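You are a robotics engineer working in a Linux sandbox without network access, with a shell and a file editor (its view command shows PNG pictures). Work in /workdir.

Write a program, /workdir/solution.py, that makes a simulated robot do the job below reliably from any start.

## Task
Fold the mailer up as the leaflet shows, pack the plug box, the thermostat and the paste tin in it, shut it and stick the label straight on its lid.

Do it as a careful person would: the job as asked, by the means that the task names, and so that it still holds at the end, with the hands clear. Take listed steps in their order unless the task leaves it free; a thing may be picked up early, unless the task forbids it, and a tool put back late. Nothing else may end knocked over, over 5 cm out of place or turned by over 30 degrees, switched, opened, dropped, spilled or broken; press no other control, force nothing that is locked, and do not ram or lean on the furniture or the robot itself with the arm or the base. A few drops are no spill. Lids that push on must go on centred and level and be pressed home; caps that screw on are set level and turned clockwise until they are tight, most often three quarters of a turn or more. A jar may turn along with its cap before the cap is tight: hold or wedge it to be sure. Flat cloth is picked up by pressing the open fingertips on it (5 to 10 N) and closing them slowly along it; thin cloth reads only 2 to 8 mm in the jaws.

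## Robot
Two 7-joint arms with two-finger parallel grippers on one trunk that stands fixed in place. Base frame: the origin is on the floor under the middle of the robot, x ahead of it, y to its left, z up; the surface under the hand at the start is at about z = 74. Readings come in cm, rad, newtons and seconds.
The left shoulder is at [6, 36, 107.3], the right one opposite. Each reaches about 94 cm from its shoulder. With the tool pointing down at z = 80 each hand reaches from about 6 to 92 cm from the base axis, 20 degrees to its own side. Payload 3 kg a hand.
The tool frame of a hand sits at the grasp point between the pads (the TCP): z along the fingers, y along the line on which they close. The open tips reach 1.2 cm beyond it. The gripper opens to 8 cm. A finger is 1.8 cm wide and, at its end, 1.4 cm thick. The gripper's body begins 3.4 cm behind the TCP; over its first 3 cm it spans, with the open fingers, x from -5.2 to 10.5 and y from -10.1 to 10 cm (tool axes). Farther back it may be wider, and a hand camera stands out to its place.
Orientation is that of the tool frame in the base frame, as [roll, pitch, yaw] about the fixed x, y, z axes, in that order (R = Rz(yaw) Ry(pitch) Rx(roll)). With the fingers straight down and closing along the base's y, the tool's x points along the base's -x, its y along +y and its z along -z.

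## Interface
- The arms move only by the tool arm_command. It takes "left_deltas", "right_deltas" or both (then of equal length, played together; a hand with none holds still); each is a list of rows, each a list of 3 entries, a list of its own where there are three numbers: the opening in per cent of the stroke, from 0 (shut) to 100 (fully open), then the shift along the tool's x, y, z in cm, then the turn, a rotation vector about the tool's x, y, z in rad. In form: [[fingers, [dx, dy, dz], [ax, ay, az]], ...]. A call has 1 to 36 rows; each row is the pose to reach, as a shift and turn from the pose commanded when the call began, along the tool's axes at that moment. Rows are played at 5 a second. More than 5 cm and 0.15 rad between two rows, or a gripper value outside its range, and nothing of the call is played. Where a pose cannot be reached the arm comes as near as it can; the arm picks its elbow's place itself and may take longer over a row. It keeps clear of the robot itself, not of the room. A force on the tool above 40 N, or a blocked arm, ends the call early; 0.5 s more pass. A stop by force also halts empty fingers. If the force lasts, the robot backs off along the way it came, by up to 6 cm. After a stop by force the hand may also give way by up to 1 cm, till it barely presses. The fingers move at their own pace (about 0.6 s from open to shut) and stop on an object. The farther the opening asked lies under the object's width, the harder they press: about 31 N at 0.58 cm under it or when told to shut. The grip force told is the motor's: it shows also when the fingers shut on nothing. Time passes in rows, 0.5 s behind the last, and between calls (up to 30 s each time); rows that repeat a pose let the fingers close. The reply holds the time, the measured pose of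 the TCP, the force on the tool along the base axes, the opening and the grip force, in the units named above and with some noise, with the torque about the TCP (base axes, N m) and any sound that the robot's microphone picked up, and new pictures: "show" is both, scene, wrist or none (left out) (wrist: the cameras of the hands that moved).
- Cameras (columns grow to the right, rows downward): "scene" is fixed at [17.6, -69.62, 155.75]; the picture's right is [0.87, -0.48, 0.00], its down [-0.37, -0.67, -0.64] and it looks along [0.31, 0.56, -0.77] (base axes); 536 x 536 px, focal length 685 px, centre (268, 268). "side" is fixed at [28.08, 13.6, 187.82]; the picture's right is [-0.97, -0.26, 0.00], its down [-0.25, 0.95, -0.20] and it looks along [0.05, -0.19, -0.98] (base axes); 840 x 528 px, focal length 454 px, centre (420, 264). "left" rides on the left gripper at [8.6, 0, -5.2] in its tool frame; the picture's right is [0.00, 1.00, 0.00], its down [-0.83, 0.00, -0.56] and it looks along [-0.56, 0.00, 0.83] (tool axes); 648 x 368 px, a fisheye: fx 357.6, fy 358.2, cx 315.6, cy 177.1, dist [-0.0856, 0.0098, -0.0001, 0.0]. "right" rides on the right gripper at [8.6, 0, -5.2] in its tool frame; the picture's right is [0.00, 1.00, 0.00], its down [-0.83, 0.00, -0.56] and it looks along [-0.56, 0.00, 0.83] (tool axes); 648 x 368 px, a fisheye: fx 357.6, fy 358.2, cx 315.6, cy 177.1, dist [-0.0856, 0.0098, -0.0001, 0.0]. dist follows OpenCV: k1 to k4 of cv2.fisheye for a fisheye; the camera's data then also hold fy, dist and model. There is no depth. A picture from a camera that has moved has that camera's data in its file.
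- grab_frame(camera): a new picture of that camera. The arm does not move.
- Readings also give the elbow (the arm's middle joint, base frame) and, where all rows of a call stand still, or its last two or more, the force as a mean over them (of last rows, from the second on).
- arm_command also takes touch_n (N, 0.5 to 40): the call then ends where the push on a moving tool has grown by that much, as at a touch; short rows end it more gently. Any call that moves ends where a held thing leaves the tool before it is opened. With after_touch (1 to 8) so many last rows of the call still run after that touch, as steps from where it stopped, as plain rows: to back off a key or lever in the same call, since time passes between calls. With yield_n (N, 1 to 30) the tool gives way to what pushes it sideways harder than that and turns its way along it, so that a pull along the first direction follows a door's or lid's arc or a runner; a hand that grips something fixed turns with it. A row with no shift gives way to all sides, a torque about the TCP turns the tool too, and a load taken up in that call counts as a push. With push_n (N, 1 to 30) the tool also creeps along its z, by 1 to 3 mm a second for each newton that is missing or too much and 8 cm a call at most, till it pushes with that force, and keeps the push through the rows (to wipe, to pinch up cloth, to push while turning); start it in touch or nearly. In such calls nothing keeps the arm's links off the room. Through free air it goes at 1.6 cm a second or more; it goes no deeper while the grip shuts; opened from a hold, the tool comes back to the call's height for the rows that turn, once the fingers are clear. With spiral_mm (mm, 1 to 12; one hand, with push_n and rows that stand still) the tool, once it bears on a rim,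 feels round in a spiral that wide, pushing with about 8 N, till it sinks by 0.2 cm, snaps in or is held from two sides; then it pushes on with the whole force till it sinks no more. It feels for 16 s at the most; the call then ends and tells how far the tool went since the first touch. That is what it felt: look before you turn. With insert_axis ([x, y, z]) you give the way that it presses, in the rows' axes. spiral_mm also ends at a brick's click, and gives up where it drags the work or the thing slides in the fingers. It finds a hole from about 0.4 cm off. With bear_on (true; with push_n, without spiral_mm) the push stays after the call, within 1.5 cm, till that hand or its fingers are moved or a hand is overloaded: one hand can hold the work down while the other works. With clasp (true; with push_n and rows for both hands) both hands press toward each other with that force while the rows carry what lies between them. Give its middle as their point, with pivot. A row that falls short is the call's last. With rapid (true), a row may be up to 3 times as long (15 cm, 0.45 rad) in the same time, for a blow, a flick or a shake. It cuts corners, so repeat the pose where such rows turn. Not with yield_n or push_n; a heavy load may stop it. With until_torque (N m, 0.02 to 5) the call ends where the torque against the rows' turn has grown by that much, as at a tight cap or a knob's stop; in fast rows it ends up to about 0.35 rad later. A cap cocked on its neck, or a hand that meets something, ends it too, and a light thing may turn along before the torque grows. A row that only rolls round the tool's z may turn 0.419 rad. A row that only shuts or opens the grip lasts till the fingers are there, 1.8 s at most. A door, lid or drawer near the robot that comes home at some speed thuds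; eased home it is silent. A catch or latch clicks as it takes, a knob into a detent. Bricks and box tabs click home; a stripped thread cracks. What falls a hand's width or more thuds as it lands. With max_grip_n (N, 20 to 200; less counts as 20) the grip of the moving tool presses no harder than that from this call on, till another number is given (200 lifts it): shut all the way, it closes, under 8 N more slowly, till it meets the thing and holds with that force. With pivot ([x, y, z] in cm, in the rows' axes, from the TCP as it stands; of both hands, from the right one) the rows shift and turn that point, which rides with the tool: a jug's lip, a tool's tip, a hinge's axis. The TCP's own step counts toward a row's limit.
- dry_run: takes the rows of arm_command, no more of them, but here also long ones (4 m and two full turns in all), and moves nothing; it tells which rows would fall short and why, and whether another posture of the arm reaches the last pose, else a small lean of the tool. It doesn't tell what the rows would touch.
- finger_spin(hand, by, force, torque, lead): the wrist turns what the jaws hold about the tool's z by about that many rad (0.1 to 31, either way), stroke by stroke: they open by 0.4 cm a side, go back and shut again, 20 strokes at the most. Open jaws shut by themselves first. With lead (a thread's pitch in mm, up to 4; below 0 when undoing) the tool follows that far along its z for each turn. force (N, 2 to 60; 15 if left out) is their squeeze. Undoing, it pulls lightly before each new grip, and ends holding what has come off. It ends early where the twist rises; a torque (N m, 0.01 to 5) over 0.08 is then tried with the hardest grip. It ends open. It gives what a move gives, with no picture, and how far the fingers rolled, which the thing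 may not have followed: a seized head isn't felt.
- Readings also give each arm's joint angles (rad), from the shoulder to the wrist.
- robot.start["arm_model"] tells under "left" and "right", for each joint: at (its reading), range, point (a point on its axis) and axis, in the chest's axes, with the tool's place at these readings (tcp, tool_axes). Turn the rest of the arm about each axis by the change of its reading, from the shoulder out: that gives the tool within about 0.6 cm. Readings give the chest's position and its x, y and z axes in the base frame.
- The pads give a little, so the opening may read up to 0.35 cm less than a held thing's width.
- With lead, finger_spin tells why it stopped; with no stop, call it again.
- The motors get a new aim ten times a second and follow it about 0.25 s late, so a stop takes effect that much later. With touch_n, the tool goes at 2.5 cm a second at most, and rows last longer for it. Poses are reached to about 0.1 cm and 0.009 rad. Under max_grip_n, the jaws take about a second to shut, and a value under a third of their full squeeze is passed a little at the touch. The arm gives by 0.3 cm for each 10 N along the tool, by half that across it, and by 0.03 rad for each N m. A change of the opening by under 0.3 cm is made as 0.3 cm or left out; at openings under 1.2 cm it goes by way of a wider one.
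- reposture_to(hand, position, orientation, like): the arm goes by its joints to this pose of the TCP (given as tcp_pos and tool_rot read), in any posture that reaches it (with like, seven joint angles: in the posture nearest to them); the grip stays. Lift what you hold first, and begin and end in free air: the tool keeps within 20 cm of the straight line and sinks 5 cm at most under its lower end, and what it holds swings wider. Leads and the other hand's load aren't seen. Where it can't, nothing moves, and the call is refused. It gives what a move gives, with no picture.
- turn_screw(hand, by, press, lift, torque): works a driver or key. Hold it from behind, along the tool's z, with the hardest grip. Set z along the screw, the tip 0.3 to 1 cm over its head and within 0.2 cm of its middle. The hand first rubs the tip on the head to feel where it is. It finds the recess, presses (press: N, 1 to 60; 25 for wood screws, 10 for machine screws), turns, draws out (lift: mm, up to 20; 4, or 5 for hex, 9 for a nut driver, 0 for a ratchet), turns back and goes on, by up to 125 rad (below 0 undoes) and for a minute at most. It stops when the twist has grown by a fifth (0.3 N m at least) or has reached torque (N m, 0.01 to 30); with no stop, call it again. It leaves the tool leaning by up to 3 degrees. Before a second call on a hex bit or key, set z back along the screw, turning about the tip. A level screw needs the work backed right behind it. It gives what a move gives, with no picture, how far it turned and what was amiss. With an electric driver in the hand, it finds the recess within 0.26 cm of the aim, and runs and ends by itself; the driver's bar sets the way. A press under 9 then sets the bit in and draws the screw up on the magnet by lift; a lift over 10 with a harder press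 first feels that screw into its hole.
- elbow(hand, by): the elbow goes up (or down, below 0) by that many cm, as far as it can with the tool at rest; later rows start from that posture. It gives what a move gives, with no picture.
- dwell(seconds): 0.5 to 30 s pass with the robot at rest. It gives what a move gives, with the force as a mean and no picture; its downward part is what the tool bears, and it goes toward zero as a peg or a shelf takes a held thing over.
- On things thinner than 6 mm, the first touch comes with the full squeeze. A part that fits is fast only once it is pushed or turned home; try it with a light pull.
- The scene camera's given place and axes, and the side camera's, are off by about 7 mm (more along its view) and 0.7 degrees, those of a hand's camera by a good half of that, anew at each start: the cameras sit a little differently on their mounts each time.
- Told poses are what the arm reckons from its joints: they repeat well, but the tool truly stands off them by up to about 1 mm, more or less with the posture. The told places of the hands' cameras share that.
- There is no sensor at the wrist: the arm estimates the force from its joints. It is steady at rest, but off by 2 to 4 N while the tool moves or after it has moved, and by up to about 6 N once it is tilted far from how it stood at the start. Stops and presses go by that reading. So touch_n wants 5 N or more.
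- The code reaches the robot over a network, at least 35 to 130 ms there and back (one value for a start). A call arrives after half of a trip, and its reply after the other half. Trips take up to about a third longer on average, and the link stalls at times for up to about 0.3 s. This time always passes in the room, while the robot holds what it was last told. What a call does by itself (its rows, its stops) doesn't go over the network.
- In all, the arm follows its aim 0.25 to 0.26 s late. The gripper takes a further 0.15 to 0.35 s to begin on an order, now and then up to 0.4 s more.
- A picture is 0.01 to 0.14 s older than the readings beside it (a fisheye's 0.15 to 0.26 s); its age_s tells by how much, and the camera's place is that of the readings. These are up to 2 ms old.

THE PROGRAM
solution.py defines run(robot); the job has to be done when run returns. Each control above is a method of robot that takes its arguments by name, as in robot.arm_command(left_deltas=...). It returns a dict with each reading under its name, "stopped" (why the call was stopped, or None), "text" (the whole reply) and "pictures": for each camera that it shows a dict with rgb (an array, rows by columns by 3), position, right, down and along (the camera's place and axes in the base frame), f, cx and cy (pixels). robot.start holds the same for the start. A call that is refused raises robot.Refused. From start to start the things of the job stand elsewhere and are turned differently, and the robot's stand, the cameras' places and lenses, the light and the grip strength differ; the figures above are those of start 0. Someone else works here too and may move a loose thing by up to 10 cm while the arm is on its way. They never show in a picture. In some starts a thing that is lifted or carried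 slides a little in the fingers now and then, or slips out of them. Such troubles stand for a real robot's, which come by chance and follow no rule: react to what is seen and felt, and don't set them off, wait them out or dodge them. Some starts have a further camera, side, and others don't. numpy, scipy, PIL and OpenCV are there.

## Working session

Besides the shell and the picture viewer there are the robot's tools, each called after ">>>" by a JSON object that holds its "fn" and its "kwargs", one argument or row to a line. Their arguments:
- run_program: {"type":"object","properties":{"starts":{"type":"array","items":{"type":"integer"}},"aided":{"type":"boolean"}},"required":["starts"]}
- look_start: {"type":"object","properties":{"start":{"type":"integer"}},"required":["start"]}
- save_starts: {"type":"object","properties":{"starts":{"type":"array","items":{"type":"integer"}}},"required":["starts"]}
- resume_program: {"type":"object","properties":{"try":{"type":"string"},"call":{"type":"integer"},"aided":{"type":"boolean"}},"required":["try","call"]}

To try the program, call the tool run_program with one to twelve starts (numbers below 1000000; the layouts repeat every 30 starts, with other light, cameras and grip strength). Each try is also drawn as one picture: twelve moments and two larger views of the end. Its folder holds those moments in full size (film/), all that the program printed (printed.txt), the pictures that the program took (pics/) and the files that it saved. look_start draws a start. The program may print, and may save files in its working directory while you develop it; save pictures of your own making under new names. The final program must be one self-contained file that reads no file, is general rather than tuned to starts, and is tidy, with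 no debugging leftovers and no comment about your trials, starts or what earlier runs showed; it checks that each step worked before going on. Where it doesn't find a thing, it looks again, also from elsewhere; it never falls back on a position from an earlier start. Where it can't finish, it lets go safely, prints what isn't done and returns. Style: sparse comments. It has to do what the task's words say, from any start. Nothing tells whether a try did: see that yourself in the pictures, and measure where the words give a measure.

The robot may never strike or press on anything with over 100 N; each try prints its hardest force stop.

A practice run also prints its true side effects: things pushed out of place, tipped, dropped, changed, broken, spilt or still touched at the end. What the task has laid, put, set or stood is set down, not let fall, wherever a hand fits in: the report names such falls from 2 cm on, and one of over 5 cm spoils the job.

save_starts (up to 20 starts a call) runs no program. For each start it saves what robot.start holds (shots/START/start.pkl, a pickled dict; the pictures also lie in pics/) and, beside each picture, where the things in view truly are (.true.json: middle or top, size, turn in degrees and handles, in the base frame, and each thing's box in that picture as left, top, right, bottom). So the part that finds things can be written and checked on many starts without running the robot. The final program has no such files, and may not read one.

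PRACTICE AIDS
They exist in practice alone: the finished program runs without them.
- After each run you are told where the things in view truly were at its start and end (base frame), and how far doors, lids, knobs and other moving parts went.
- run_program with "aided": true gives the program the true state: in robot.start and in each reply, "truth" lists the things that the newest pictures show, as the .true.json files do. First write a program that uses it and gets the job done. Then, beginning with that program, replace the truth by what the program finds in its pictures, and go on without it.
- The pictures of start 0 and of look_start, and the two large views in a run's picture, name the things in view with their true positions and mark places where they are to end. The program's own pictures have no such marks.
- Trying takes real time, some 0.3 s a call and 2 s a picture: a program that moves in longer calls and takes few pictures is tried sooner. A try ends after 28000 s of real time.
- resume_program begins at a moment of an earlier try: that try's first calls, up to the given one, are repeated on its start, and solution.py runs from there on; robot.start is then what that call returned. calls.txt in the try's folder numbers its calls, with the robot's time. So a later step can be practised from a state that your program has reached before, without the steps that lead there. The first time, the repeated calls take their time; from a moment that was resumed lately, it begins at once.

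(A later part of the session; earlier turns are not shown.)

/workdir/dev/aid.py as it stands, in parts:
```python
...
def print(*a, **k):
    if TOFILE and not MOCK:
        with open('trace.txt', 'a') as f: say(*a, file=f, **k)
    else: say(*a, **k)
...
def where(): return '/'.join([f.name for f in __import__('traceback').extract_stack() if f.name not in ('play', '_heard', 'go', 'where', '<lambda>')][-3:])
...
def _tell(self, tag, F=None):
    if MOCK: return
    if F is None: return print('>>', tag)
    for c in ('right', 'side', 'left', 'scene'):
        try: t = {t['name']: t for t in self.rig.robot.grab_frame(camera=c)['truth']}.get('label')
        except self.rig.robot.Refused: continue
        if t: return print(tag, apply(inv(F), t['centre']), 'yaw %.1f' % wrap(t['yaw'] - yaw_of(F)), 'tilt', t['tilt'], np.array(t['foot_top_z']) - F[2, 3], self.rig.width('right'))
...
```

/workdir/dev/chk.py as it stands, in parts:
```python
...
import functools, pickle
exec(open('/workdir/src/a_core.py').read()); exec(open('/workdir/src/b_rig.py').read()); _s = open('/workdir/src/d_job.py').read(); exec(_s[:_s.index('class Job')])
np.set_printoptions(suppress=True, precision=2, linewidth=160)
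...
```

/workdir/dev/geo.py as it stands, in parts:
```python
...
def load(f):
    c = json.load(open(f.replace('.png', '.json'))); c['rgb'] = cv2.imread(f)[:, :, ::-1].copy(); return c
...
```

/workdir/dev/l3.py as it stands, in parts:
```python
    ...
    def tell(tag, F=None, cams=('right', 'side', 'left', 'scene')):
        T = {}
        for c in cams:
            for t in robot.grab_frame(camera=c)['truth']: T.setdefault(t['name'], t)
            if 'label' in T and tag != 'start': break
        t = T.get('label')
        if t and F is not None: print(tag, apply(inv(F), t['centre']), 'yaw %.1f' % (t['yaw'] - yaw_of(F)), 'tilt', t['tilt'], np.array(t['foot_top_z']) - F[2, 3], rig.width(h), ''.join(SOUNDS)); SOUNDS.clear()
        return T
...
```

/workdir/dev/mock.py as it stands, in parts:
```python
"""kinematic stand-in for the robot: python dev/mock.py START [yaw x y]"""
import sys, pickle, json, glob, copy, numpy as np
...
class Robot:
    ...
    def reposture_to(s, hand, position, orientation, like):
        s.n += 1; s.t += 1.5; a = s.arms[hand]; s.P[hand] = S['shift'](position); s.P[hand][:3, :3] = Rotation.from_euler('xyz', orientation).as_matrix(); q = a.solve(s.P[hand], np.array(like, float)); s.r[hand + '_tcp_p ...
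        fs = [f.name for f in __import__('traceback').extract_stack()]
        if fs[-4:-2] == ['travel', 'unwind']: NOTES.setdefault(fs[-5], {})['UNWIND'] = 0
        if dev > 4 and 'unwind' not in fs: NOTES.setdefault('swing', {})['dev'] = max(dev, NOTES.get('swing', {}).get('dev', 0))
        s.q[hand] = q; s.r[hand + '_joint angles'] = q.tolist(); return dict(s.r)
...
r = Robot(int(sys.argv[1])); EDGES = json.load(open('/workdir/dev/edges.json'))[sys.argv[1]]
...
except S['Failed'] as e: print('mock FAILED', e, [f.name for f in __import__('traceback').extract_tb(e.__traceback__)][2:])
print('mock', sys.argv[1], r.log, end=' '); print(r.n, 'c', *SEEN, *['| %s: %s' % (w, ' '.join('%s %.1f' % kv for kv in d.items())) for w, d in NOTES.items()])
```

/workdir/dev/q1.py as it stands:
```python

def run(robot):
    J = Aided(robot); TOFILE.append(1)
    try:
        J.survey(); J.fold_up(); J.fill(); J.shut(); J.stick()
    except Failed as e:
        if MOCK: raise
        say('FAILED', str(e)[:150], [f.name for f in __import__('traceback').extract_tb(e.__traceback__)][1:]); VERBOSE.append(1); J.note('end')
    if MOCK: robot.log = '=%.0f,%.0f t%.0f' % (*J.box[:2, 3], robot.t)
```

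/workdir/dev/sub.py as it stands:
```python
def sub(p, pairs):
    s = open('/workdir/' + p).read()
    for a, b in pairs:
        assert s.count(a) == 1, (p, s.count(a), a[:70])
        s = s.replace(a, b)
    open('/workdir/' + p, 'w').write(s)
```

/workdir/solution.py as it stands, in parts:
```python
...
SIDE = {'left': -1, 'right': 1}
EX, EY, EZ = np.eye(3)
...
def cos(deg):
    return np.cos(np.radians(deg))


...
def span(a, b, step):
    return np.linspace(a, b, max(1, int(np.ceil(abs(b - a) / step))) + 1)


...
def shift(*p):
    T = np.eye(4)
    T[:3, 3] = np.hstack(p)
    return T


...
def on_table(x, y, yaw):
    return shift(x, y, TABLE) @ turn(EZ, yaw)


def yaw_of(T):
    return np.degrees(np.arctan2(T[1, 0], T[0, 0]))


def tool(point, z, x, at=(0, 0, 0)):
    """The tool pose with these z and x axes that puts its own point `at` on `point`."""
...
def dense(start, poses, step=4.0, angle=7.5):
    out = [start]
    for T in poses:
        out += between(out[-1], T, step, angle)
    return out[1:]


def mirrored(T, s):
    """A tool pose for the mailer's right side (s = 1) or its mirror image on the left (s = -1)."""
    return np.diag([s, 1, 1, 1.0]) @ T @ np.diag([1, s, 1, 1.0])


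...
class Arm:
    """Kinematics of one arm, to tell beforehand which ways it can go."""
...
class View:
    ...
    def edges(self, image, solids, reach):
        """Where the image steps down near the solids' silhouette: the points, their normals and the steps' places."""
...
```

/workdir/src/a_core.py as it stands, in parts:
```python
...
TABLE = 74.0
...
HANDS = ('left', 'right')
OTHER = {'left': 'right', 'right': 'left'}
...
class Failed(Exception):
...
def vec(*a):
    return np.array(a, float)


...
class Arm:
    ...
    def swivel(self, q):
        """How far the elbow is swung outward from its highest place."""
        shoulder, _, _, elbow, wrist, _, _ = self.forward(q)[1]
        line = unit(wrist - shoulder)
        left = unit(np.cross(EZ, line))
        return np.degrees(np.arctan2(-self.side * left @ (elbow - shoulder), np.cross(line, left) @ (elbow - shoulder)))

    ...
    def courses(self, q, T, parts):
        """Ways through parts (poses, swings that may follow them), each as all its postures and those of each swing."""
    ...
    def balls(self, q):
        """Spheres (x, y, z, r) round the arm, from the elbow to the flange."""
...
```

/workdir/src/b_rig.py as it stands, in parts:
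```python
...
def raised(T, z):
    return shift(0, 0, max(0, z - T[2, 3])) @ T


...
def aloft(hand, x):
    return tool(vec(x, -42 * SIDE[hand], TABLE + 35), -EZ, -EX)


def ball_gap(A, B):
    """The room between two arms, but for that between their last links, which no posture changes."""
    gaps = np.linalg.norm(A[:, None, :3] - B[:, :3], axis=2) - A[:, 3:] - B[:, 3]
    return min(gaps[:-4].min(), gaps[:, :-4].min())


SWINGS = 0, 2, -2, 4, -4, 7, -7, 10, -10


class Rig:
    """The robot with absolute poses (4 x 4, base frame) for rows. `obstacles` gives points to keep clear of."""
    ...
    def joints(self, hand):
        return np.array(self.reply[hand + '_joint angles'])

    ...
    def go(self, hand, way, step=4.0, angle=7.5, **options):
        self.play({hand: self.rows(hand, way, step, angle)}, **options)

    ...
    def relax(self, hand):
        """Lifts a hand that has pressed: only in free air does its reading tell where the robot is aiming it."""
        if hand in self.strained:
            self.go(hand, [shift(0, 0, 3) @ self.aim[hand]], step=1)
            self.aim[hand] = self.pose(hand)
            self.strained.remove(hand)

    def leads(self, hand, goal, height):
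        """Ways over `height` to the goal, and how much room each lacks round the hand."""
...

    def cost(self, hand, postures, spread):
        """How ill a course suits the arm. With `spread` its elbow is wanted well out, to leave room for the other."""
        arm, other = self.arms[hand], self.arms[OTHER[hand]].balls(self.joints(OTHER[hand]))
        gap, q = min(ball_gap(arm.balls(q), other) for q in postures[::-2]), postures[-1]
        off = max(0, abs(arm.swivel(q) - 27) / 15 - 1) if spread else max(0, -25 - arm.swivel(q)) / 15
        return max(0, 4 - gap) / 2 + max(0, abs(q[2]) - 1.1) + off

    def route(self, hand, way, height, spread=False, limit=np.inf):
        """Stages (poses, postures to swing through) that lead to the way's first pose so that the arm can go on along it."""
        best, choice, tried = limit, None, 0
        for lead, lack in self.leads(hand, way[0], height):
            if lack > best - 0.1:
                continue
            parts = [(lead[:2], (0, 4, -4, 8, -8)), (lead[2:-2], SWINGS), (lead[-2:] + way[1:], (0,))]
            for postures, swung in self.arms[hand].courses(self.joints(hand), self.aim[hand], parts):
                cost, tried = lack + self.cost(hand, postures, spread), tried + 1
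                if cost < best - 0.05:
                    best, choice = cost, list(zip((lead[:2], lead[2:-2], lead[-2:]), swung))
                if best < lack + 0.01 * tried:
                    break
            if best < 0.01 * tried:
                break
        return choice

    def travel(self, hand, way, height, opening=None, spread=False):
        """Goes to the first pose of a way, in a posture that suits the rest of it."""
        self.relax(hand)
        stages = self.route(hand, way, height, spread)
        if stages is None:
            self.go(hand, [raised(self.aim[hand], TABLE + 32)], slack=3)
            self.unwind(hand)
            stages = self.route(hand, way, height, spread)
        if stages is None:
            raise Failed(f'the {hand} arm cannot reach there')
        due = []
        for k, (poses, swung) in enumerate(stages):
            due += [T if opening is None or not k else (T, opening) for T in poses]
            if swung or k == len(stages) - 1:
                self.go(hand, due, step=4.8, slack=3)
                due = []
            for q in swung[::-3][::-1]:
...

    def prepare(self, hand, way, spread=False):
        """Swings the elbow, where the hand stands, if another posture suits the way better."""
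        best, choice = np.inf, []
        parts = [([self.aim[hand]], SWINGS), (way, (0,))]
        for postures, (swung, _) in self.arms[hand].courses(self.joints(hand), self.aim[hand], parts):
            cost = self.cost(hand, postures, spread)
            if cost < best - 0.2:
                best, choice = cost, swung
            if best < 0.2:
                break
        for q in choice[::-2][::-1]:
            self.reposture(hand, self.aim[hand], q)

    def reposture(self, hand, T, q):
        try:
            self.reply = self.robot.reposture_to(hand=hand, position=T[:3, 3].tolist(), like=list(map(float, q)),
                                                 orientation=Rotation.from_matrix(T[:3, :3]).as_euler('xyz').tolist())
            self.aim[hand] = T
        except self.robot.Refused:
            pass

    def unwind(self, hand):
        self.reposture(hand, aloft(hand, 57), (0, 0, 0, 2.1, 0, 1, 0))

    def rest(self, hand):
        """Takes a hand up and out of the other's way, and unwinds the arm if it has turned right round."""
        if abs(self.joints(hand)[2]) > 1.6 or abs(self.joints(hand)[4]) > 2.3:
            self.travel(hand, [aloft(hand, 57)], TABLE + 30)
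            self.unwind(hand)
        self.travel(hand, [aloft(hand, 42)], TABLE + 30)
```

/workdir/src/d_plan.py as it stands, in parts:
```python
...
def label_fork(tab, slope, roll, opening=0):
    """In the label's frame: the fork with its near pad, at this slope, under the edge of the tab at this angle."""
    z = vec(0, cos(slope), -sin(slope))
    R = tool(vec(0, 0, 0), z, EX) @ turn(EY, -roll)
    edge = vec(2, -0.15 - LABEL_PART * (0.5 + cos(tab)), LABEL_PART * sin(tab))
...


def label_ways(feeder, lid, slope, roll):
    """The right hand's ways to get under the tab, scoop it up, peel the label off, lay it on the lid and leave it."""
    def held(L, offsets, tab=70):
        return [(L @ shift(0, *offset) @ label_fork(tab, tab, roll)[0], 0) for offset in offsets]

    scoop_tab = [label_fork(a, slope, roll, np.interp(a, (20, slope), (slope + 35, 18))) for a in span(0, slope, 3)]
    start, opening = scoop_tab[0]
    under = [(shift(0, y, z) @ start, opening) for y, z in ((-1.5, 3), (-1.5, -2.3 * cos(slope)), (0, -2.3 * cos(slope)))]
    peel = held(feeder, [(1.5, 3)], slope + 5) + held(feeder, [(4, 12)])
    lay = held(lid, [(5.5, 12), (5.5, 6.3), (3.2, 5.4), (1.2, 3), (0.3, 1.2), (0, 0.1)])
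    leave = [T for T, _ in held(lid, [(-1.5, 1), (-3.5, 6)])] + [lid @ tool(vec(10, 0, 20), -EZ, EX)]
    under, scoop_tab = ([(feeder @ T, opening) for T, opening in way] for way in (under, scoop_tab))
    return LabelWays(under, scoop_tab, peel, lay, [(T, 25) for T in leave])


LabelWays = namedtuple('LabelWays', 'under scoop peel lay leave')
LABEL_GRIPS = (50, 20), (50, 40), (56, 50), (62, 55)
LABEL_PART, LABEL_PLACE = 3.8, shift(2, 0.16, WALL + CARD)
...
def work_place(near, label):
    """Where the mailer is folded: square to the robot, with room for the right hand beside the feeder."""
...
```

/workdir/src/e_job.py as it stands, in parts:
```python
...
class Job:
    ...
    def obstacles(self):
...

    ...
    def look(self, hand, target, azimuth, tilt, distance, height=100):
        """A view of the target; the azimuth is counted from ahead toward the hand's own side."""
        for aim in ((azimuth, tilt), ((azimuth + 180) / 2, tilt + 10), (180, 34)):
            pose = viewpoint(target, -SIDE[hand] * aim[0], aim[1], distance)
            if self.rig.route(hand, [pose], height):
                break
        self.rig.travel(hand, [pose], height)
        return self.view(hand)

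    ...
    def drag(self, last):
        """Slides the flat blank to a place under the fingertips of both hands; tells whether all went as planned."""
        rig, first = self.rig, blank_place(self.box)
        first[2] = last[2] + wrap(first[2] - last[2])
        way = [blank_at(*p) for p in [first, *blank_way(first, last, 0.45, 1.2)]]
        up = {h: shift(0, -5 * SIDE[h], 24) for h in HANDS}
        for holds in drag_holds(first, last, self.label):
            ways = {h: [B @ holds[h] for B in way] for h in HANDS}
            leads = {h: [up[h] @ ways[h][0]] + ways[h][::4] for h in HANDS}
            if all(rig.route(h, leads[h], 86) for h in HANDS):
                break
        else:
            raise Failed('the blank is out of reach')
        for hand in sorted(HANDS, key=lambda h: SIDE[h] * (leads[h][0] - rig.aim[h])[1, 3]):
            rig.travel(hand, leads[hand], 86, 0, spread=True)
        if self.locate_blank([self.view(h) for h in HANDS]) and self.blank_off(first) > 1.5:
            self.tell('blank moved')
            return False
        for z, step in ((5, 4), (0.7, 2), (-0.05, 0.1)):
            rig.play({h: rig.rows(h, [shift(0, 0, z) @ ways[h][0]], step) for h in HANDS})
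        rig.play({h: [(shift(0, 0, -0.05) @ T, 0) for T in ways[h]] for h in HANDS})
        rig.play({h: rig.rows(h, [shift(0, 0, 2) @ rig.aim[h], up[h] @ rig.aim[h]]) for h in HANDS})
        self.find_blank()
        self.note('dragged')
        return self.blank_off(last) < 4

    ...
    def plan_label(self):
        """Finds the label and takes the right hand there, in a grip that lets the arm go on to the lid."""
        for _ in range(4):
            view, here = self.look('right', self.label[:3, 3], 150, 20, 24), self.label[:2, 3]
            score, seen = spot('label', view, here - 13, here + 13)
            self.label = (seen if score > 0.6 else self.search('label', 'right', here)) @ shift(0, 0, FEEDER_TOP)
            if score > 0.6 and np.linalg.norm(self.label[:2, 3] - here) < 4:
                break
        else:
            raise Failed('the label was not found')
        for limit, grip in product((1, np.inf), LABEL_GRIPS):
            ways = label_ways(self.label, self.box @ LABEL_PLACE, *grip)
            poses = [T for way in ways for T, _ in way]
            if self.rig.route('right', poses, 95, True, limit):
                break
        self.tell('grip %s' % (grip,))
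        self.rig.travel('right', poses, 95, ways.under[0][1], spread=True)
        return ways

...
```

```bash
cd /workdir; cp -r src bak/src_108; python - <<'EOF'
exec(open('dev/sub.py').read())
s = open('src/b_rig.py').read()
a = s.index("    def cost(self, hand, postures, spread):"); b = s.index("    def prepare(self")
new = '''    def cost(self, hand, postures, spread):
        """How ill a course suits the arm. With `spread` its elbow is wanted well out, to leave room for the other."""
        arm, other = self.arms[hand], self.arms[OTHER[hand]].balls(self.joints(OTHER[hand]))
        gap, q = min(ball_gap(arm.balls(q), other) for q in postures[::-2]), postures[-1]
        off = max(0, abs(arm.swivel(q) - 27) / 15 - 1) if spread else max(0, -25 - arm.swivel(q)) / 15
        margin = np.minimum(postures - arm.low, arm.high - postures).min()
        jump = np.abs(np.diff(postures, axis=0, prepend=postures[:1])).max()
        return max(0, 4 - gap) / 2 + max(0, abs(q[2]) - 1.1) + off + 4 * max(0, 0.2 - margin) + 2 * max(0, jump - 0.7)

    def route(self, hand, way, height, spread=False):
        """The cost of getting to a way's first pose so that the arm can go on along it, and the stages of that.

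        A stage is a list of poses to pass, and one of (pose, posture) to take by the joints after them."""
        arm, T0, q0 = self.arms[hand], self.aim[hand], self.joints(hand)
        best, stages, tried = np.inf, None, 0
        for lead, lack in self.leads(hand, way[0], height):
            if lack > best - 0.1:
                continue
            parts = [(lead[:2], (0, 4, -4, 8, -8)), (lead[2:-2], SWINGS), (lead[-2:] + way[1:], (0,))]
            for postures, swings in arm.courses(q0, T0, parts):
                cost, tried = lack + self.cost(hand, postures, spread), tried + 1
                if cost < best - 0.05:
                    best, stages = cost, [(poses, [(poses[-1], q) for q in swung[::-3][::-1]])
                                          for poses, swung in zip((lead[:2], lead[2:-2], lead[-2:]), swings)]
                if best < lack + 0.01 * tried:
                    break
            if best < 0.01 * tried:
                break
        up, top = (raised(T, max(height + 8, TABLE + 28)) for T in (T0, way[0]))
        for seed in SEEDS if best > 1 else ():
            for postures, (swung, _) in arm.courses(vec(*seed), top, [([top], SWINGS), (way, (0,))]):
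                cost = 0.7 + self.cost(hand, postures[len(swung):], spread)
                if cost < best - 0.05:
                    best, stages = cost, [([up], [(top, postures[len(swung)])]), ([top, way[0]], [])]
        return best, stages

    def reaches(self, hand, way, height):
        return self.route(hand, way, height)[1] is not None

    def travel(self, hand, way, height, opening=None, spread=False):
        """Goes to the first pose of a way, in a posture that suits the rest of it."""
        self.relax(hand)
        stages, due = self.route(hand, way, height, spread)[1], []
        if stages is None:
            raise Failed(f'the {hand} arm cannot reach there')
        for k, (poses, postures) in enumerate(stages):
            due += [T if opening is None or not k else (T, opening) for T in poses]
            if postures or k == len(stages) - 1:
                self.go(hand, due, step=4.8, slack=3)
                due = []
            for T, q in postures:
                self.reposture(hand, T, q)
        self.prepare(hand, way, spread)

'''
s = s[:a] + new + s[b:]
a = s.index("    def unwind(self")
s = s[:a] + '''    def rest(self, hand):
        """Takes a hand up and out of the other's way, and unwinds the arm if it has turned right round."""
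        if abs(self.joints(hand)[2]) > 1.6 or abs(self.joints(hand)[4]) > 2.3:
            self.travel(hand, [aloft(hand, 57)], TABLE + 30)
            self.reposture(hand, aloft(hand, 57), SEEDS[0])
        self.travel(hand, [aloft(hand, 42)], TABLE + 30)
'''
s = s.replace("SWINGS = 0, 2, -2, 4, -4, 7, -7, 10, -10\n", "SWINGS = 0, 2, -2, 4, -4, 7, -7, 10, -10\nSEEDS = [(0, 0, 0, 2.1, twist, 1, roll) for twist, roll in ((0, 0), (0, -2), (2.2, -2), (2.2, 1), (-2.2, -2), (-2.2, 1))]\n")
open('src/b_rig.py', 'w').write(s)
sub('src/e_job.py', [("if self.rig.route(hand, [pose], height):", "if self.rig.reaches(hand, [pose], height):"),
 ("if all(rig.route(h, leads[h], 86) for h in HANDS):", "if all(rig.reaches(h, leads[h], 86) for h in HANDS):"),
 ("""        for limit, grip in product((1, np.inf), LABEL_GRIPS):
            ways = label_ways(self.label, self.box @ LABEL_PLACE, *grip)
            poses = [T for way in ways for T, _ in way]
            if self.rig.route('right', poses, 95, True, limit):
                break
        self.tell('grip %s' % (grip,))
        self.rig.travel('right', poses, 95, ways.under[0][1], spread=True)
""", """        choices = []
        for grip in LABEL_GRIPS:
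            ways = label_ways(self.label, self.box @ LABEL_PLACE, *grip)
            poses = [T for way in ways for T, _ in way]
            choices.append((self.rig.route('right', poses, 95, True)[0] + 0.3 * len(choices), ways, poses))
            if choices[-1][0] < 1.2:
                break
        _, ways, poses = min(choices, key=lambda choice: choice[0])
        self.tell('grips %s' % np.array([choice[0] for choice in choices]))
        self.rig.travel('right', poses, 95, ways.under[0][1], spread=True)
""")])
sub('dev/mock.py', [("""        if fs[-4:-2] == ['travel', 'unwind']: NOTES.setdefault(fs[-5], {})['UNWIND'] = 0
        if dev > 4 and 'unwind' not in fs: NOTES""", """        if fs[-3] == 'travel' and FAR: NOTES.setdefault(fs[-4], {})['FRESH'] = 0
        if dev > 4 and not FAR and fs[-3] != 'rest': NOTES"""),
 ("        s.n += 1; s.t += 1.5; a = s.arms[hand];", "        FAR = np.linalg.norm(s.P[hand][:3, 3] - position) > .5; s.n += 1; s.t += 1.5; a = s.arms[hand];")])
sub('dev/aid.py', [("    if MOCK: return\n    if F is None: return print('>>', tag)", "    if MOCK: return tag.startswith('grips') and setattr(self.rig.robot, 'grips', tag)\n    if F is None: return print('>>', tag)")])
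sub('dev/mock.py', [("print(r.n, 'c', *SEEN,", "print(r.n, 'c', getattr(r, 'grips', ''),")])
EOF
time ./all q1 12 17 26 27 3 0 1 7
```

```text
12 =52,18 t872 411 c grips [0.1] | rest: FRESH 0.0 | fold_up/roll_side: arms -4.9 | roll_side/latch_side: arms -5.6 | fold_up/unhand: arms -0.7
17 =50,27 t968 466 c grips [2.12 2.77 2.23 2.55] | stick/take_label: r:UNREACH 0.0 | stick/lay_label: r:UNREACH 0.0 | stick/label_on_lid: r:UNREACH 0.0 | look: FRESH 0.0
26 =50,20 t869 406 c grips [0.11] | swing: dev 20.2
27 =50,8 t869 416 c grips [1.48  inf 1.56 1.84] | rest: FRESH 0.0 | take_label/plan_label: r:UNREACH 0.0
3 =45,17 t929 462 c grips [2.54 1.61 1.64 2.59] | rest: FRESH 0.0 | fold_up/roll_side: arms -1.9 | roll_side/latch_side: arms -3.1 | fold_up/unhand: arms -0.6 | press_label: FRESH 0.0
0 =45,12 t905 441 c grips [1.12] | rest: FRESH 0.0 | fold_up/roll_side: arms -3.1 | roll_side/latch_side: arms -4.3 | fold_up/unhand: arms -1.1 | unhand/rest: arms -0.4 | look: FRESH 0.0
1 =50,10 t873 418 c grips [1.04] | rest: FRESH 0.0 | press_label: FRESH 0.0
7 =50,14 t861 403 c grips [1.75 1.43 1.81 2.13] | rest: FRESH 0.0 | press_label: FRESH 0.0
real	2m2.816s
user	3m49.985s
sys	0m0.522s
```

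```bash
cd /workdir; TRACE='roll_side|hold_box|unhand' python dev/mock.py 12 2>&1 | grep -i mock | cut -c1-170 | awk '!s[$0]++' | head -40;  TRACE='take_label|lay_label|plan_label' python dev/mock.py 17 2>&1 | grep -i mock | cut -c1-170 | grep right | awk '!s[$0]++' | head -14
```

```text
mock unhand/relax ['left'] 5.8 [-0.6  0.7  0.9  2.2 -0.5  0.7 -2.1] 31 [ 0.5  0.6  0.4  2.1 -1.1  0.5  0.2] 14
mock take_front/unhand ['left'] 7.0 [-0.7  0.6  1.   2.3 -0.4  0.8 -2.1] 30 [ 0.5  0.6  0.4  2.1 -1.1  0.5  0.2] 14
mock unhand/rest ['left'] 8.1 [-1.5  0.3  1.9  2.  -0.   1.4 -2.2] 19 [ 0.5  0.6  0.4  2.1 -1.1  0.5  0.2] 14
mock unhand/rest ['left'] 24.8 [-0.1 -0.6 -0.1  2.6 -0.   1.1 -0.1] 3 [ 0.5  0.6  0.4  2.1 -1.1  0.5  0.2] 14
mock fold_up/roll_side ['right'] 16.2 [ 0.2  0.3  0.   2.6  0.1  0.3 -1.2] 0 [ 0.1  0.2  0.5  2.2 -0.1  0.8  0.7] 5
mock fold_up/roll_side ['right'] 19.5 [ 0.2  0.3  0.   2.6  0.1  0.3 -1.2] 0 [-0.7  0.9  1.1  2.4 -0.5  0.2  0.6] 45
mock fold_up/roll_side ['right'] 12.3 [ 0.2  0.3  0.   2.6  0.1  0.3 -1.2] 0 [-0.2  0.7  1.   2.1 -0.4  0.2  0.9] 33
mock fold_up/roll_side ['right'] 11.4 [ 0.2  0.3  0.   2.6  0.1  0.3 -1.2] 0 [-0.2  0.7  0.9  2.1 -0.4  0.3  0.9] 32
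mock fold_up/roll_side ['right'] 12.8 [ 0.2  0.3  0.   2.6  0.1  0.3 -1.2] 0 [-0.8  0.6  1.2  2.4 -0.4  0.3  0.7] 35
mock fold_up/roll_side ['right'] 24.1 [ 0.2  0.3  0.   2.6  0.1  0.3 -1.2] 0 [-0.6  0.9  1.   2.4 -0.5  0.1  0.5] 44
mock fold_up/roll_side ['right'] 10.0 [ 0.2  0.3  0.   2.6  0.1  0.3 -1.2] 0 [ 0.1  0.8  0.6  2.  -0.4  0.3  0.9] 24
mock fold_up/roll_side ['right'] 5.4 [ 0.2  0.3  0.   2.6  0.1  0.3 -1.2] 0 [ 0.4  0.8  0.4  1.8 -0.5  0.6  1.1] 16
mock roll_side/latch_side ['right'] 5.3 [ 0.2  0.3  0.   2.6  0.1  0.3 -1.2] 0 [ 0.4  0.8  0.4  1.8 -0.5  0.6  1.1] 16
mock roll_side/latch_side ['right'] 3.2 [ 0.2  0.3  0.   2.6  0.1  0.3 -1.2] 0 [ 0.5  0.8  0.4  1.7 -0.5  0.8  1.1] 15
mock roll_side/latch_side ['right'] 3.7 [ 0.2  0.3  0.   2.6  0.1  0.3 -1.2] 0 [ 0.4  0.8  0.4  1.8 -0.5  0.6  1.1] 16
mock roll_side/latch_side ['right'] 5.5 [ 0.2  0.3  0.   2.6  0.1  0.3 -1.2] 0 [ 0.4  0.8  0.4  1.8 -0.5  0.6  1.1] 16
mock roll_side/latch_side ['right'] 5.4 [ 0.2  0.3  0.   2.6  0.1  0.3 -1.2] 0 [ 0.4  0.7  0.5  1.9 -0.4  0.7  1.1] 16
mock fold_up/unhand ['right'] 5.1 [ 0.2  0.3  0.   2.6  0.1  0.3 -1.2] 0 [ 0.3  0.6  0.5  1.9 -0.4  0.8  1. ] 15
mock unhand/rest ['right'] 5.7 [ 0.2  0.3  0.   2.6  0.1  0.3 -1.2] 0 [-0.2 -0.6  0.   2.6  0.   1.1 -0.2] -2
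mock unhand/relax ['left'] 46.3 [ 0.2  0.2  0.   2.6  0.1  0.4 -1.2] 0 [-0.2 -0.6  0.   2.6  0.   1.1 -0.2] -2
mock fold_up/unhand ['left'] 45.7 [ 0.2  0.1  0.   2.6  0.1  0.5 -1.2] 0 [-0.2 -0.6  0.   2.6  0.   1.1 -0.2] -2
mock unhand/rest ['left'] 42.9 [-0.2 -0.6  0.   2.6  0.   1.1 -0.2] -0 [-0.2 -0.6  0.   2.6  0.   1.1 -0.2] -2
mock fold_up/hold_box ['right'] 16.1 [-0.2 -0.6  0.   2.6  0.   1.1 -0.2] -0 [ 0.5  0.6  0.4  1.9 -0.3  0.7 -0.5] 12
mock fold_up/hold_box ['right'] 23.1 [-0.2 -0.6  0.   2.6  0.   1.1 -0.2] -0 [ 0.5  0.7  0.3  1.9 -0.4  0.6 -0.5] 12
mock hold_box/bear ['right'] 26.5 [-0.2 -0.6  0.   2.6  0.   1.1 -0.2] -0 [ 0.5  0.7  0.3  1.9 -0.4  0.6 -0.5] 12
mock fold_up/roll_side ['left'] 19.8 [ 0.1 -0.2 -0.1  2.3 -0.   1.  -1.5] 1 [ 0.5  0.7  0.3  1.9 -0.4  0.6 -0.5] 12
mock fold_up/roll_side ['left'] 14.0 [-0.9 -0.2  0.9  2.5  0.2  0.7 -0.2] -8 [ 0.5  0.7  0.3  1.9 -0.4  0.6 -0.5] 12
mock fold_up/roll_side ['left'] 15.0 [-2.4 -0.5  2.1  2.3  1.2  1.3 -1.1] -23 [ 0.5  0.7  0.3  1.9 -0.4  0.6 -0.5] 12
mock fold_up/roll_side ['left'] 10.1 [-2.5 -0.1  2.6  2.5  1.   0.8 -0.7] -4 [ 0.5  0.7  0.3  1.9 -0.4  0.6 -0.5] 12
mock fold_up/roll_side ['left'] 8.6 [-2.5 -0.1  2.6  2.5  1.   0.7 -0.7] -4 [ 0.5  0.7  0.3  1.9 -0.4  0.6 -0.5] 12
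mock fold_up/roll_side ['left'] 10.3 [-2.6 -0.1  2.4  2.4  0.7  0.9 -0.8] -3 [ 0.5  0.7  0.3  1.9 -0.4  0.6 -0.5] 12
mock fold_up/roll_side ['left'] 22.3 [-2.8 -0.5  2.5  2.3  1.1  1.1 -1.2] -16 [ 0.5  0.7  0.3  1.9 -0.4  0.6 -0.5] 12
mock fold_up/roll_side ['left'] 2.4 [-2.4 -0.4  2.6  2.4  1.2  0.6 -0.8] -11 [ 0.5  0.7  0.3  1.9 -0.4  0.6 -0.5] 12
mock fold_up/roll_side ['left'] -4.9 [-2.1 -0.5  2.5  2.4  0.9  0.4 -0.4] -18 [ 0.5  0.7  0.3  1.9 -0.4  0.6 -0.5] 12
mock roll_side/latch_side ['left'] -5.0 [-2.1 -0.5  2.5  2.4  0.9  0.4 -0.4] -18 [ 0.5  0.7  0.3  1.9 -0.4  0.6 -0.5] 12
mock roll_side/latch_side ['left'] -5.3 [-2.  -0.6  2.4  2.4  0.7  0.4 -0.2] -23 [ 0.5  0.7  0.3  1.9 -0.4  0.6 -0.5] 12
mock roll_side/latch_side ['left'] -5.3 [-2.2 -0.5  2.5  2.4  0.9  0.4 -0.4] -18 [ 0.5  0.7  0.3  1.9 -0.4  0.6 -0.5] 12
mock roll_side/latch_side ['left'] -5.1 [-2.2 -0.5  2.5  2.4  0.9  0.4 -0.4] -18 [ 0.5  0.7  0.3  1.9 -0.4  0.6 -0.5] 12
mock roll_side/latch_side ['left'] -5.6 [-2.2 -0.5  2.5  2.4  0.9  0.4 -0.4] -18 [ 0.5  0.7  0.3  1.9 -0.4  0.6 -0.5] 12
mock roll_side/latch_side ['left'] -5.0 [-2.  -0.4  2.3  2.5  0.6  0.5 -0.3] -16 [ 0.5  0.7  0.3  1.9 -0.4  0.6 -0.5] 12
mock take_label/plan_label ['right'] 39.9 [ 0.1 -0.6 -0.2  2.6 -0.1  1.2 -0. ] 10 [-0.6  0.2  0.9  2.2 -0.2  1.1 -0. ] 8
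mock take_label/plan_label ['right'] 40.8 [ 0.1 -0.6 -0.2  2.6 -0.1  1.2 -0. ] 10 [-0.6 -0.1  1.   2.4  0.1  0.8 -0.5] -3
mock take_label/plan_label ['right'] 42.2 [ 0.1 -0.6 -0.2  2.6 -0.1  1.2 -0. ] 10 [ 2.1 -0.4 -1.9  2.6 -2.7  0.4  1.1] 23
mock stick/take_label ['right'] 55.4 [ 0.1 -0.6 -0.2  2.6 -0.1  1.2 -0. ] 10 [ 2.2 -0.6 -2.1  2.5 -2.8  0.5  1.1] 30
mock stick/take_label ['right'] 56.2 [ 0.1 -0.6 -0.2  2.6 -0.1  1.2 -0. ] 10 [ 2.2 -0.5 -2.   2.5 -2.7  0.4  1.1] 26
mock stick/take_label ['right'] 54.2 [ 0.1 -0.6 -0.2  2.6 -0.1  1.2 -0. ] 10 [ 2.8 -0.2 -2.7  2.3 -2.2 -0.2  0.8] 4
mock stick/lay_label ['right'] 23.1 [ 0.1 -0.6 -0.2  2.6 -0.1  1.2 -0. ] 10 [ 2.8 -1.  -1.8  1.9 -1.5  0.8  0.1] 55
mock stick/lay_label ['right'] 9.7 [ 0.4  0.5 -0.4  2.2  0.8  1.1 -2.7] -11 [ 2.8 -1.  -1.8  1.9 -1.5  0.8  0.1] 55
mock stick/lay_label ['right'] 22.8 [ 0.  -0.6 -0.2  2.6 -0.1  1.1 -0.1] 7 [ 2.8 -1.  -1.8  1.9 -1.5  0.8  0.1] 55
```

```bash
cd /workdir; cat >> dev/aid.py <<'EOF'
_route = Rig.route
def _routed(self, hand, way, height, spread=False):
    cost, stages = _route(self, hand, way, height, spread); w = where().split('/')
    if w[-2] == 'travel' and cost > 0.69:
        fresh = stages is not None and len(stages) == 2
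        if MOCK: self.robot.log += ' [%s %s %.1f%s]' % (w[0][:9], hand[0], cost, 'F' * fresh)
        else: print('  route', w[0], hand[0], '%.1f' % cost, 'F' * fresh)
        if MOCK and __import__('os').environ.get('DUMP') == w[0] + hand[0]: __import__('pickle').dump((hand, way, height, spread, self.reply, self.aim, self.obstacles()), open('/tmp/dump.pkl', 'wb'))
    return cost, stages
Rig.route = _routed
EOF
DUMP=roll_sidel W=900 ./all q1 12 0
```

```text
12 =52,18 t872 411 c grips [0.1] | rest: FRESH 0.0 | fold_up/roll_side: arms -4.9 | roll_side/latch_side: arms -5.6 | fold_up/unhand: arms -0.7
0 =45,12 t905 441 c grips [1.12] | rest: FRESH 0.0 | fold_up/roll_side: arms -3.1 | roll_side/latch_side: arms -4.3 | fold_up/unhand: arms -1.1 | unhand/rest: arms -0.4 | look: FRESH 0.0
```

```bash
cd /workdir; sed -i "s/robot.log = '=%.0f,%.0f t%.0f' % (\*J.box\[:2, 3\], robot.t)/robot.log = '=%.0f,%.0f t%.0f' % (*J.box[:2, 3], robot.t) + ''.join(re.findall(r' \\\\[.*?\\\\]', robot.log))/" dev/q1.py; tail -1 dev/q1.py; DUMP=roll_sidel W=900 ./all q1 12 0; ls -la /tmp/dump.pkl
```

```text
    if MOCK: robot.log = '=%.0f,%.0f t%.0f' % (*J.box[:2, 3], robot.t) + ''.join(re.findall(r' \[.*?\]', robot.log))
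12 =52,18 t872 [rest l 0.7F] [rest l 0.7] 411 c grips [0.1] | rest: FRESH 0.0 | fold_up/roll_side: arms -4.9 | roll_side/latch_side: arms -5.6 | fold_up/unhand: arms -0.7
0 =45,12 t905 [hover l 1.0] [rest l 0.7F] [roll_side r 0.7] [roll_side l 1.0] [look l 0.7F] [hold_box l 1.0] [rest r 0.7F] [plan_labe r 1.1] 441 c grips [1.12] | rest: FRESH 0.0 | fold_up/roll_side: arms -3.1 | roll_side/latch_side: arms -4.3 | fold_up/unhand: arms -1.1 | unhand/rest: arms -0.4 | look: FRESH 0.0
-rw-r--r-- 1 agent agent 3659547 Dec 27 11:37 /tmp/dump.pkl
```

```bash
cd /workdir; python - <<'EOF'
exec(open('dev/sub.py').read())
s = open('src/b_rig.py').read()
a = s.index("    def travel(self"); b = s.index("    def reposture(self")
s = s[:a] + '''    def travel(self, hand, way, height, opening=None, spread=False):
        """Goes to the first pose of a way, in a posture that suits the rest of it."""
        self.relax(hand)
        for _ in range(3):
            cost, stages = self.route(hand, way, height, spread)
            if stages is None:
                raise Failed(f'the {hand} arm cannot reach there')
            due = []
            for k, (poses, postures) in enumerate(stages):
                due += [T if opening is None or not k else (T, opening) for T in poses]
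                if postures or k == len(stages) - 1:
                    self.go(hand, due, step=4.8, slack=3)
                    due = []
                for T, q in postures:
                    self.reposture(hand, T, q)
            if self.prepare(hand, way, spread) < cost + 0.8:
                return

    def prepare(self, hand, way, spread=False):
        """Swings the elbow, where the hand stands, if another posture suits the way better. Returns the way's cost."""
        best, choice = np.inf, []
        parts = [([self.aim[hand]], SWINGS), (way, (0,))]
        for postures, (swung, _) in self.arms[hand].courses(self.joints(hand), self.aim[hand], parts):
            cost = self.cost(hand, postures, spread)
            if cost < best - 0.2:
                best, choice = cost, swung
            if best < 0.2:
                break
        for q in choice[::-2][::-1]:
            self.reposture(hand, self.aim[hand], q)
        return best

''' + s[b:]
open('src/b_rig.py', 'w').write(s)
sub('dev/aid.py', [("__import__('pickle').dump((hand, way, height, spread, self.reply, self.aim, self.obstacles()), open('/tmp/dump.pkl', 'wb'))", "__import__('pickle').dump((hand, way, height, spread, {k: v for k, v in self.reply.items() if k != 'pictures'}, self.aim, self.obstacles(), JOB.label, JOB.box), open('/tmp/dump%s.pkl' % __import__('sys').argv[1], 'wb'))")])
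EOF
DUMP=plan_labelr W=900 ./all q1 12 0 17 27 3 7
```

```text
12 =52,18 t870 [rest l 0.7F] 406 c grips [0.1] | rest: FRESH 0.0
0 =45,12 t905 [hover l 1.0] [rest l 0.7F] [roll_side r 0.7] [roll_side l 1.0] [look l 0.7F] [hold_box l 1.0] [rest r 0.7F] [plan_labe r 1.1] 441 c grips [1.12] | rest: FRESH 0.0 | fold_up/roll_side: arms -3.1 | roll_side/latch_side: arms -4.3 | fold_up/unhand: arms -1.1 | unhand/rest: arms -0.4 | look: FRESH 0.0
17 =50,27 t973 [roll_side l 0.8] [plan_labe r 2.1] [plan_labe r 4.0F] 471 c grips [2.12 2.77 2.23 2.55] | swing: dev 15.2
27 =50,8 t869 [rest l 0.7F] [rest r 0.7F] [rest l 0.7F] [plan_labe r 1.5] 416 c grips [1.48  inf 1.56 1.84] | rest: FRESH 0.0 | take_label/plan_label: r:UNREACH 0.0
3 =45,17 t922 [rest r 0.7F] [roll_side l 1.0] [hold_box l 1.1] [plan_labe r 1.3] [press_lab r 0.7F] 455 c grips [2.53 1.6  1.62 2.66] | rest: FRESH 0.0 | press_label: FRESH 0.0
7 =50,14 t871 [rest l 0.7F] [rest r 0.7F] [rest r 0.7F] [plan_labe r 1.3] [press_lab r 0.7F] 418 c grips [1.77 1.56 1.8  2.32] | rest: FRESH 0.0 | swing: dev 23.4 | press_label: FRESH 0.0
```

```bash
cd /workdir; TRACE='roll_side' python dev/mock.py 0 2>&1 | grep -i mock | grep "'left'" | cut -c1-170 | awk '!s[$0]++' | head -12; cat > dev/pl.py <<'EOF'
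import sys, pickle, numpy as np
S = {}; exec(open('/workdir/solution.py').read(), S); globals().update(S)
n = sys.argv[1]; hand, way, height, spread, reply, aim, obst, label, box = pickle.load(open(f'/tmp/dump{n}.pkl', 'rb'))
start = pickle.load(open(f'/workdir/shots/{n}/start.pkl', 'rb')); arm = Arm(start, 'right')
print(n, 'label', label[:2, 3], yaw_of(label), 'box', box[:2, 3])
rng = np.random.default_rng(0)
for grip in eval(sys.argv[2]):
    ways = label_ways(label, box @ LABEL_PLACE, *grip); poses = [T for w in ways for T, _ in w]; D = dense(poses[0], poses[1:], 4, 7.5); out = []
    for seed in SEEDS:
        for P, (sw, _) in arm.courses(vec(*seed), poses[0], [([poses[0]], SWINGS), (D, (0,))]):
            P = np.array(P[len(sw):]); m = np.minimum(P - arm.low, arm.high - P).min(0)
            out.append((round(min(m.min(), .3) - max(0, np.abs(np.diff(P, axis=0)).max() - .35), 2), m.argmin() + 1, np.abs(np.diff(P, axis=0)).max().round(2), P[0].round(1), P[-1].round(1), round(arm.swivel(P[-1]))))
    out.sort(key=lambda o: -o[0]); print(' ', grip, len(out), *(out[0] if out else ()))
EOF
for n in 17 27 3 7; do python dev/pl.py $n "[(50,20),(50,40),(56,50),(50,0),(50,-20),(60,20)]"; done
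```

```text
mock fold_up/roll_side ['left'] 15.8 [-0.1 -0.3  0.1  2.7  0.1  0.7 -0. ] -3 [ 0.4  0.6  0.5  2.2 -0.6  0.5 -0.3] 14
mock fold_up/roll_side ['left'] 14.2 [-1.6  0.2  1.4  2.7  0.8  0.7 -0.9] 11 [ 0.4  0.6  0.5  2.2 -0.6  0.5 -0.3] 14
mock fold_up/roll_side ['left'] 12.6 [-1.5  0.5  1.6  2.8  0.1  0.3  0. ] 31 [ 0.4  0.6  0.5  2.2 -0.6  0.5 -0.3] 14
mock fold_up/roll_side ['left'] 11.4 [-1.4  0.5  1.6  2.8  0.1  0.3  0. ] 29 [ 0.4  0.6  0.5  2.2 -0.6  0.5 -0.3] 14
mock fold_up/roll_side ['left'] 13.0 [-2.   0.6  1.8  2.8 -0.1  0.6 -0.1] 33 [ 0.4  0.6  0.5  2.2 -0.6  0.5 -0.3] 14
mock fold_up/roll_side ['left'] 24.0 [-1.5  0.7  1.1  2.7 -0.1  0.4 -0.3] 39 [ 0.4  0.6  0.5  2.2 -0.6  0.5 -0.3] 14
mock fold_up/roll_side ['left'] 6.8 [-0.7  0.5  0.9  2.7  0.1  0.1  0.1] 21 [ 0.4  0.6  0.5  2.2 -0.6  0.5 -0.3] 14
mock fold_up/roll_side ['left'] 4.8 [ 0.2  0.3  0.1  2.7 -0.2  0.2  0.5] 2 [ 0.4  0.6  0.5  2.2 -0.6  0.5 -0.3] 14
mock roll_side/latch_side ['left'] 5.2 [ 0.2  0.3  0.1  2.7 -0.2  0.2  0.5] 2 [ 0.4  0.6  0.5  2.2 -0.6  0.5 -0.3] 14
mock roll_side/latch_side ['left'] 3.5 [ 0.4  0.3 -0.1  2.6 -0.4  0.3  0.7] -1 [ 0.4  0.6  0.5  2.2 -0.6  0.5 -0.3] 14
mock roll_side/latch_side ['left'] 4.1 [ 0.2  0.3  0.1  2.7 -0.2  0.2  0.5] 2 [ 0.4  0.6  0.5  2.2 -0.6  0.5 -0.3] 14
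mock roll_side/latch_side ['left'] 5.3 [ 0.2  0.3  0.1  2.7 -0.2  0.2  0.5] 2 [ 0.4  0.6  0.5  2.2 -0.6  0.5 -0.3] 14
17 label [ 53.8 -18.9] -99.0 box [50. 27.]
  (50, 20) 10 0.25 5 0.34 [-1.4  1.1  1.3  2.7 -2.5  0.7  0.3] [-0.1  0.9  1.3  1.6 -0.9  1.4 -0.2] 51
  (50, 40) 7 0.29 5 0.3 [ 1.8  0.7 -1.4  2.7  2.5  1.  -3.2] [ 1.8  0.9 -1.3  1.6  0.9  1.3 -1.2] -50
  (56, 50) 19 0.3 4 0.22 [ 1.7  0.8 -1.4  2.7  2.3  1.4 -3.1] [ 1.8  1.  -1.4  1.6  1.   1.4 -1.2] -60
  (50, 0) 30 0.3 4 0.33 [-1.   0.4  1.4  2.6 -2.1  0.7  0.6] [-0.   0.8  1.2  1.6 -0.8  1.3 -0.3] 43
  (50, -20) 41 0.3 4 0.27 [ 0.2  0.1  0.3  2.6 -1.5  0.7  0.5] [ 0.3  0.6  0.7  1.6 -0.4  1.1 -0.5] 21
  (60, 20) 16 0.3 4 0.32 [-1.3  0.8  1.3  2.6 -2.2  0.5  0.3] [-0.   0.8  1.2  1.6 -0.8  1.3 -0.3] 43
27 label [ 43.2 -37.1] -97.0 box [50.  8.]
  (50, 20) 1 -0.1 1 0.5 [ 0.8 -1.1 -2.   2.9 -2.4  0.3 -0.5] [ 2.4 -0.6 -1.6  2.1 -0.7  1.1 -0.5] 36
  (50, 40) 0
  (56, 50) 2 0.06 6 0.19 [ 0.8 -1.2 -2.   3.  -0.8  0.3 -2.1] [ 2.6 -0.2 -1.9  2.2 -0.2  0.9 -0.8] 11
  (50, 0) 0
  (50, -20) 0
  (60, 20) 2 0.0 1 0.4 [ 0.9 -1.  -1.9  2.9 -2.   0.3 -0.6] [ 2.4 -0.6 -1.6  2.1 -0.7  1.1 -0.5] 36
3 label [ 47.3 -29.1] -81.0 box [45. 17.]
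  (50, 20) 4 0.07 1 0.22 [ 1.  -1.5 -2.   2.9 -2.1  0.6 -1. ] [ 2.7 -1.1 -1.5  2.  -1.1  1.5 -0.1] 70
  (50, 40) 5 0.07 2 0.26 [ 1.  -1.6 -2.1  2.8 -1.5  0.6 -1.6] [ 2.7 -1.1 -1.5  2.  -1.1  1.4 -0.1] 66
  (56, 50) 18 0.18 7 0.19 [ 1.3  1.1 -1.5  2.7  1.9  2.1 -3.4] [ 2.1  1.2 -1.7  2.   1.2  1.6 -1.5] -76
  (50, 0) 1 0.01 4 0.5 [ 1.3 -0.8 -1.7  2.9 -2.5  0.5  0.1] [ 1.7  0.2 -0.9  2.1  0.2  0.9 -0.9] -9
  (50, -20) 7 0.16 4 0.38 [ 2.1  0.2 -1.9  2.8 -2.4  0.3  1. ] [ 1.4  0.1 -0.6  2.1  0.1  0.9 -0.8] -5
  (60, 20) 11 0.17 7 0.29 [-1.3 -0.4  1.4  2.8  1.9  0.7 -3.3] [-1.  -0.8  1.6  2.   0.8  1.2 -1.3] -45
7 label [ 47.  -32.3] -105.00000000000001 box [50. 14.]
  (50, 20) 3 0.05 4 0.27 [ 1.  -1.5 -2.   3.  -2.5  0.9 -0.4] [ 2.6 -1.3 -1.4  1.9 -1.3  1.6 -0.1] 82
  (50, 40) 0
  (56, 50) 0
  (50, 0) 0
  (50, -20) 7 0.18 4 0.35 [ 0.1 -0.1  0.1  2.9 -1.7  0.6  0.6] [ 0.2  0.2  0.5  2.  -0.1  1.  -0.8] 6
  (60, 20) 2 0.05 1 0.31 [ 1.1 -1.2 -1.8  2.9 -2.2  0.6 -0.2] [ 2.6 -0.9 -1.6  2.  -0.9  1.3 -0.3] 52
```

```bash
cd /workdir; python - <<'EOF'
exec(open('dev/sub.py').read())
s = open('src/d_plan.py').read()
a = s.index("def label_ways("); b = s.index("LabelWays = ")
s = s[:a] + '''def label_ways(hand, feeder, lid, slope, roll):
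    """A hand's ways to get under the tab, scoop it up, peel the label off, lay it on the lid and leave it."""
    def held(offsets, tab=70):
        return [(shift(0, *offset) @ label_fork(tab, tab, roll)[0], 0) for offset in offsets]

    scoop_tab = [label_fork(a, slope, roll, np.interp(a, (20, slope), (slope + 35, 18))) for a in span(0, slope, 3)]
    start, opening = scoop_tab[0]
    under = [(shift(0, y, z) @ start, opening) for y, z in ((-1.5, 3), (-1.5, -2.3 * cos(slope)), (0, -2.3 * cos(slope)))]
    peel = held([(1.5, 3)], slope + 5) + held([(4, 12)])
    lay = held([(5.5, 12), (5.5, 6.3), (3.2, 5.4), (1.2, 3), (0.3, 1.2), (0, 0.1)])
    leave = [(T, 25) for T, _ in held([(-1.5, 1), (-3.5, 6)])] + [(tool(vec(10, 0, 20), -EZ, EX), 25)]
    return LabelWays(*([(frame @ mirrored(T, SIDE[hand]), opening) for T, opening in way]
                       for frame, way in zip((feeder, feeder, feeder, lid, lid), (under, scoop_tab, peel, lay, leave))))


''' + s[b:]
open('src/d_plan.py', 'w').write(s)
EOF
./mk q1; cat > dev/pl.py <<'EOF'
import sys, pickle, json, glob, numpy as np
S = {}; exec(open('/workdir/solution.py').read(), S); globals().update(S)
E = json.load(open('/workdir/dev/edges.json'))
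for n in sys.argv[2:]:
    T = {}
    for f in glob.glob(f'/workdir/shots/{n}/pics/*.true.json'):
        for t in json.load(open(f))['things']: T.setdefault(t['name'], t)
    label = on_table(*T['label']['centre'][:2], T['label']['yaw']) @ shift(0, 0, 7.5); box = work_place(E[n][0], label)
    start = pickle.load(open(f'/workdir/shots/{n}/start.pkl', 'rb'))
    s = '%2s lab %.0f %.0f %.0f box %.0f %.0f' % (n, *label[:2, 3], yaw_of(label), *box[:2, 3])
    for hand, *grip in eval(sys.argv[1]):
        arm = Arm(start, hand)
        ways = label_ways(hand, label, box @ LABEL_PLACE, *grip); poses = [T for w in ways for T, _ in w]; D = dense(poses[0], poses[1:], 6, 12); out = []
        for seed in SEEDS:
            for P, (sw, _) in arm.courses(vec(*seed), poses[0], [([poses[0]], (0, 3, -3, 6, -6)), (D, (0,))]):
                P = np.array(P[len(sw):]); m = np.minimum(P - arm.low, arm.high - P).min(0)
                if arm.swivel(P[-1]) > -10: out.append((round(min(m.min(), .3) - max(0, np.abs(np.diff(P, axis=0)).max() - .5), 2), round(arm.swivel(P[-1]))))
        s += ' | %s%d %s' % (hand[0], grip[1], '%5.2f %3d' % max(out) if out else '    -    ')
    print(s)
EOF
(python dev/pl.py "[('right',50,20),('left',50,20)]" $(seq 0 14) > /tmp/a.txt & python dev/pl.py "[('right',50,20),('left',50,20)]" $(seq 15 29) > /tmp/b.txt; wait; cat /tmp/a.txt /tmp/b.txt | sort -k3 -n)
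```

```text
 0 lab 40 -37 -61 box 45 12 | r20  0.05  -1 | l20  0.24  50
27 lab 43 -37 -97 box 50 8 | r20  0.02  35 | l20  0.30  66
 3 lab 47 -29 -81 box 45 17 | r20  0.05  80 | l20  0.15  53
 7 lab 47 -32 -105 box 50 14 | r20  0.08  61 | l20  0.30  47
 1 lab 48 -37 -78 box 50 10 | r20  0.14  -7 | l20  0.30  63
 2 lab 48 -24 -109 box 50 23 | r20     -     | l20  0.23  41
14 lab 48 -24 -126 box 50 22 | r20 -0.44  -8 | l20 -0.07 -10
20 lab 51 -37 -73 box 50 9 | r20  0.20  -9 | l20  0.30  43
17 lab 54 -19 -99 box 50 27 | r20  0.22  78 | l20  0.19  68
19 lab 54 -38 -71 box 45 7 | r20  0.05  36 | l20  0.27  44
26 lab 58 -24 -92 box 50 20 | r20  0.16  70 | l20  0.26  50
12 lab 60 -27 -106 box 52 18 | r20  0.30  48 | l20  0.30  41
 4 lab 61 -31 -75 box 45 7 | r20  0.03  -1 | l20  0.30  59
 6 lab 62 -37 -96 box 52 7 | r20  0.30  47 | l20     -    
25 lab 62 -35 -110 box 52 7 | r20  0.14  73 | l20     -    
 5 lab 63 -24 -103 box 55 21 | r20  0.23  72 | l20  0.30  39
21 lab 63 -28 -120 box 45 9 | r20  0.30  45 | l20  0.24  48
23 lab 63 -25 -115 box 52 14 | r20  0.12  29 | l20  0.28  39
 8 lab 64 -36 -112 box 50 7 | r20  0.24  65 | l20     -    
24 lab 64 -30 -113 box 45 7 | r20  0.30  47 | l20  0.21  46
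15 lab 65 -36 -121 box 50 7 | r20  0.30  44 | l20     -    
16 lab 66 -22 -102 box 52 16 | r20  0.30  59 | l20  0.30  38
28 lab 66 -18 -73 box 50 18 | r20  0.30  45 | l20  0.28  47
 9 lab 68 -23 -74 box 52 13 | r20  0.30   8 | l20  0.30  54
10 lab 68 -19 -87 box 50 17 | r20  0.30  51 | l20  0.30  44
18 lab 69 -35 -52 box 50 7 | r20  0.30   1 | l20     -    
29 lab 69 -14 -125 box 52 23 | r20  0.30  64 | l20  0.28  40
11 lab 70 -28 -91 box 52 8 | r20  0.30  50 | l20     -    
13 lab 71 -23 -56 box 52 13 | r20  0.30  29 | l20  0.30  48
22 lab 74 -24 -106 box 52 9 | r20  0.30  44 | l20     -    
```

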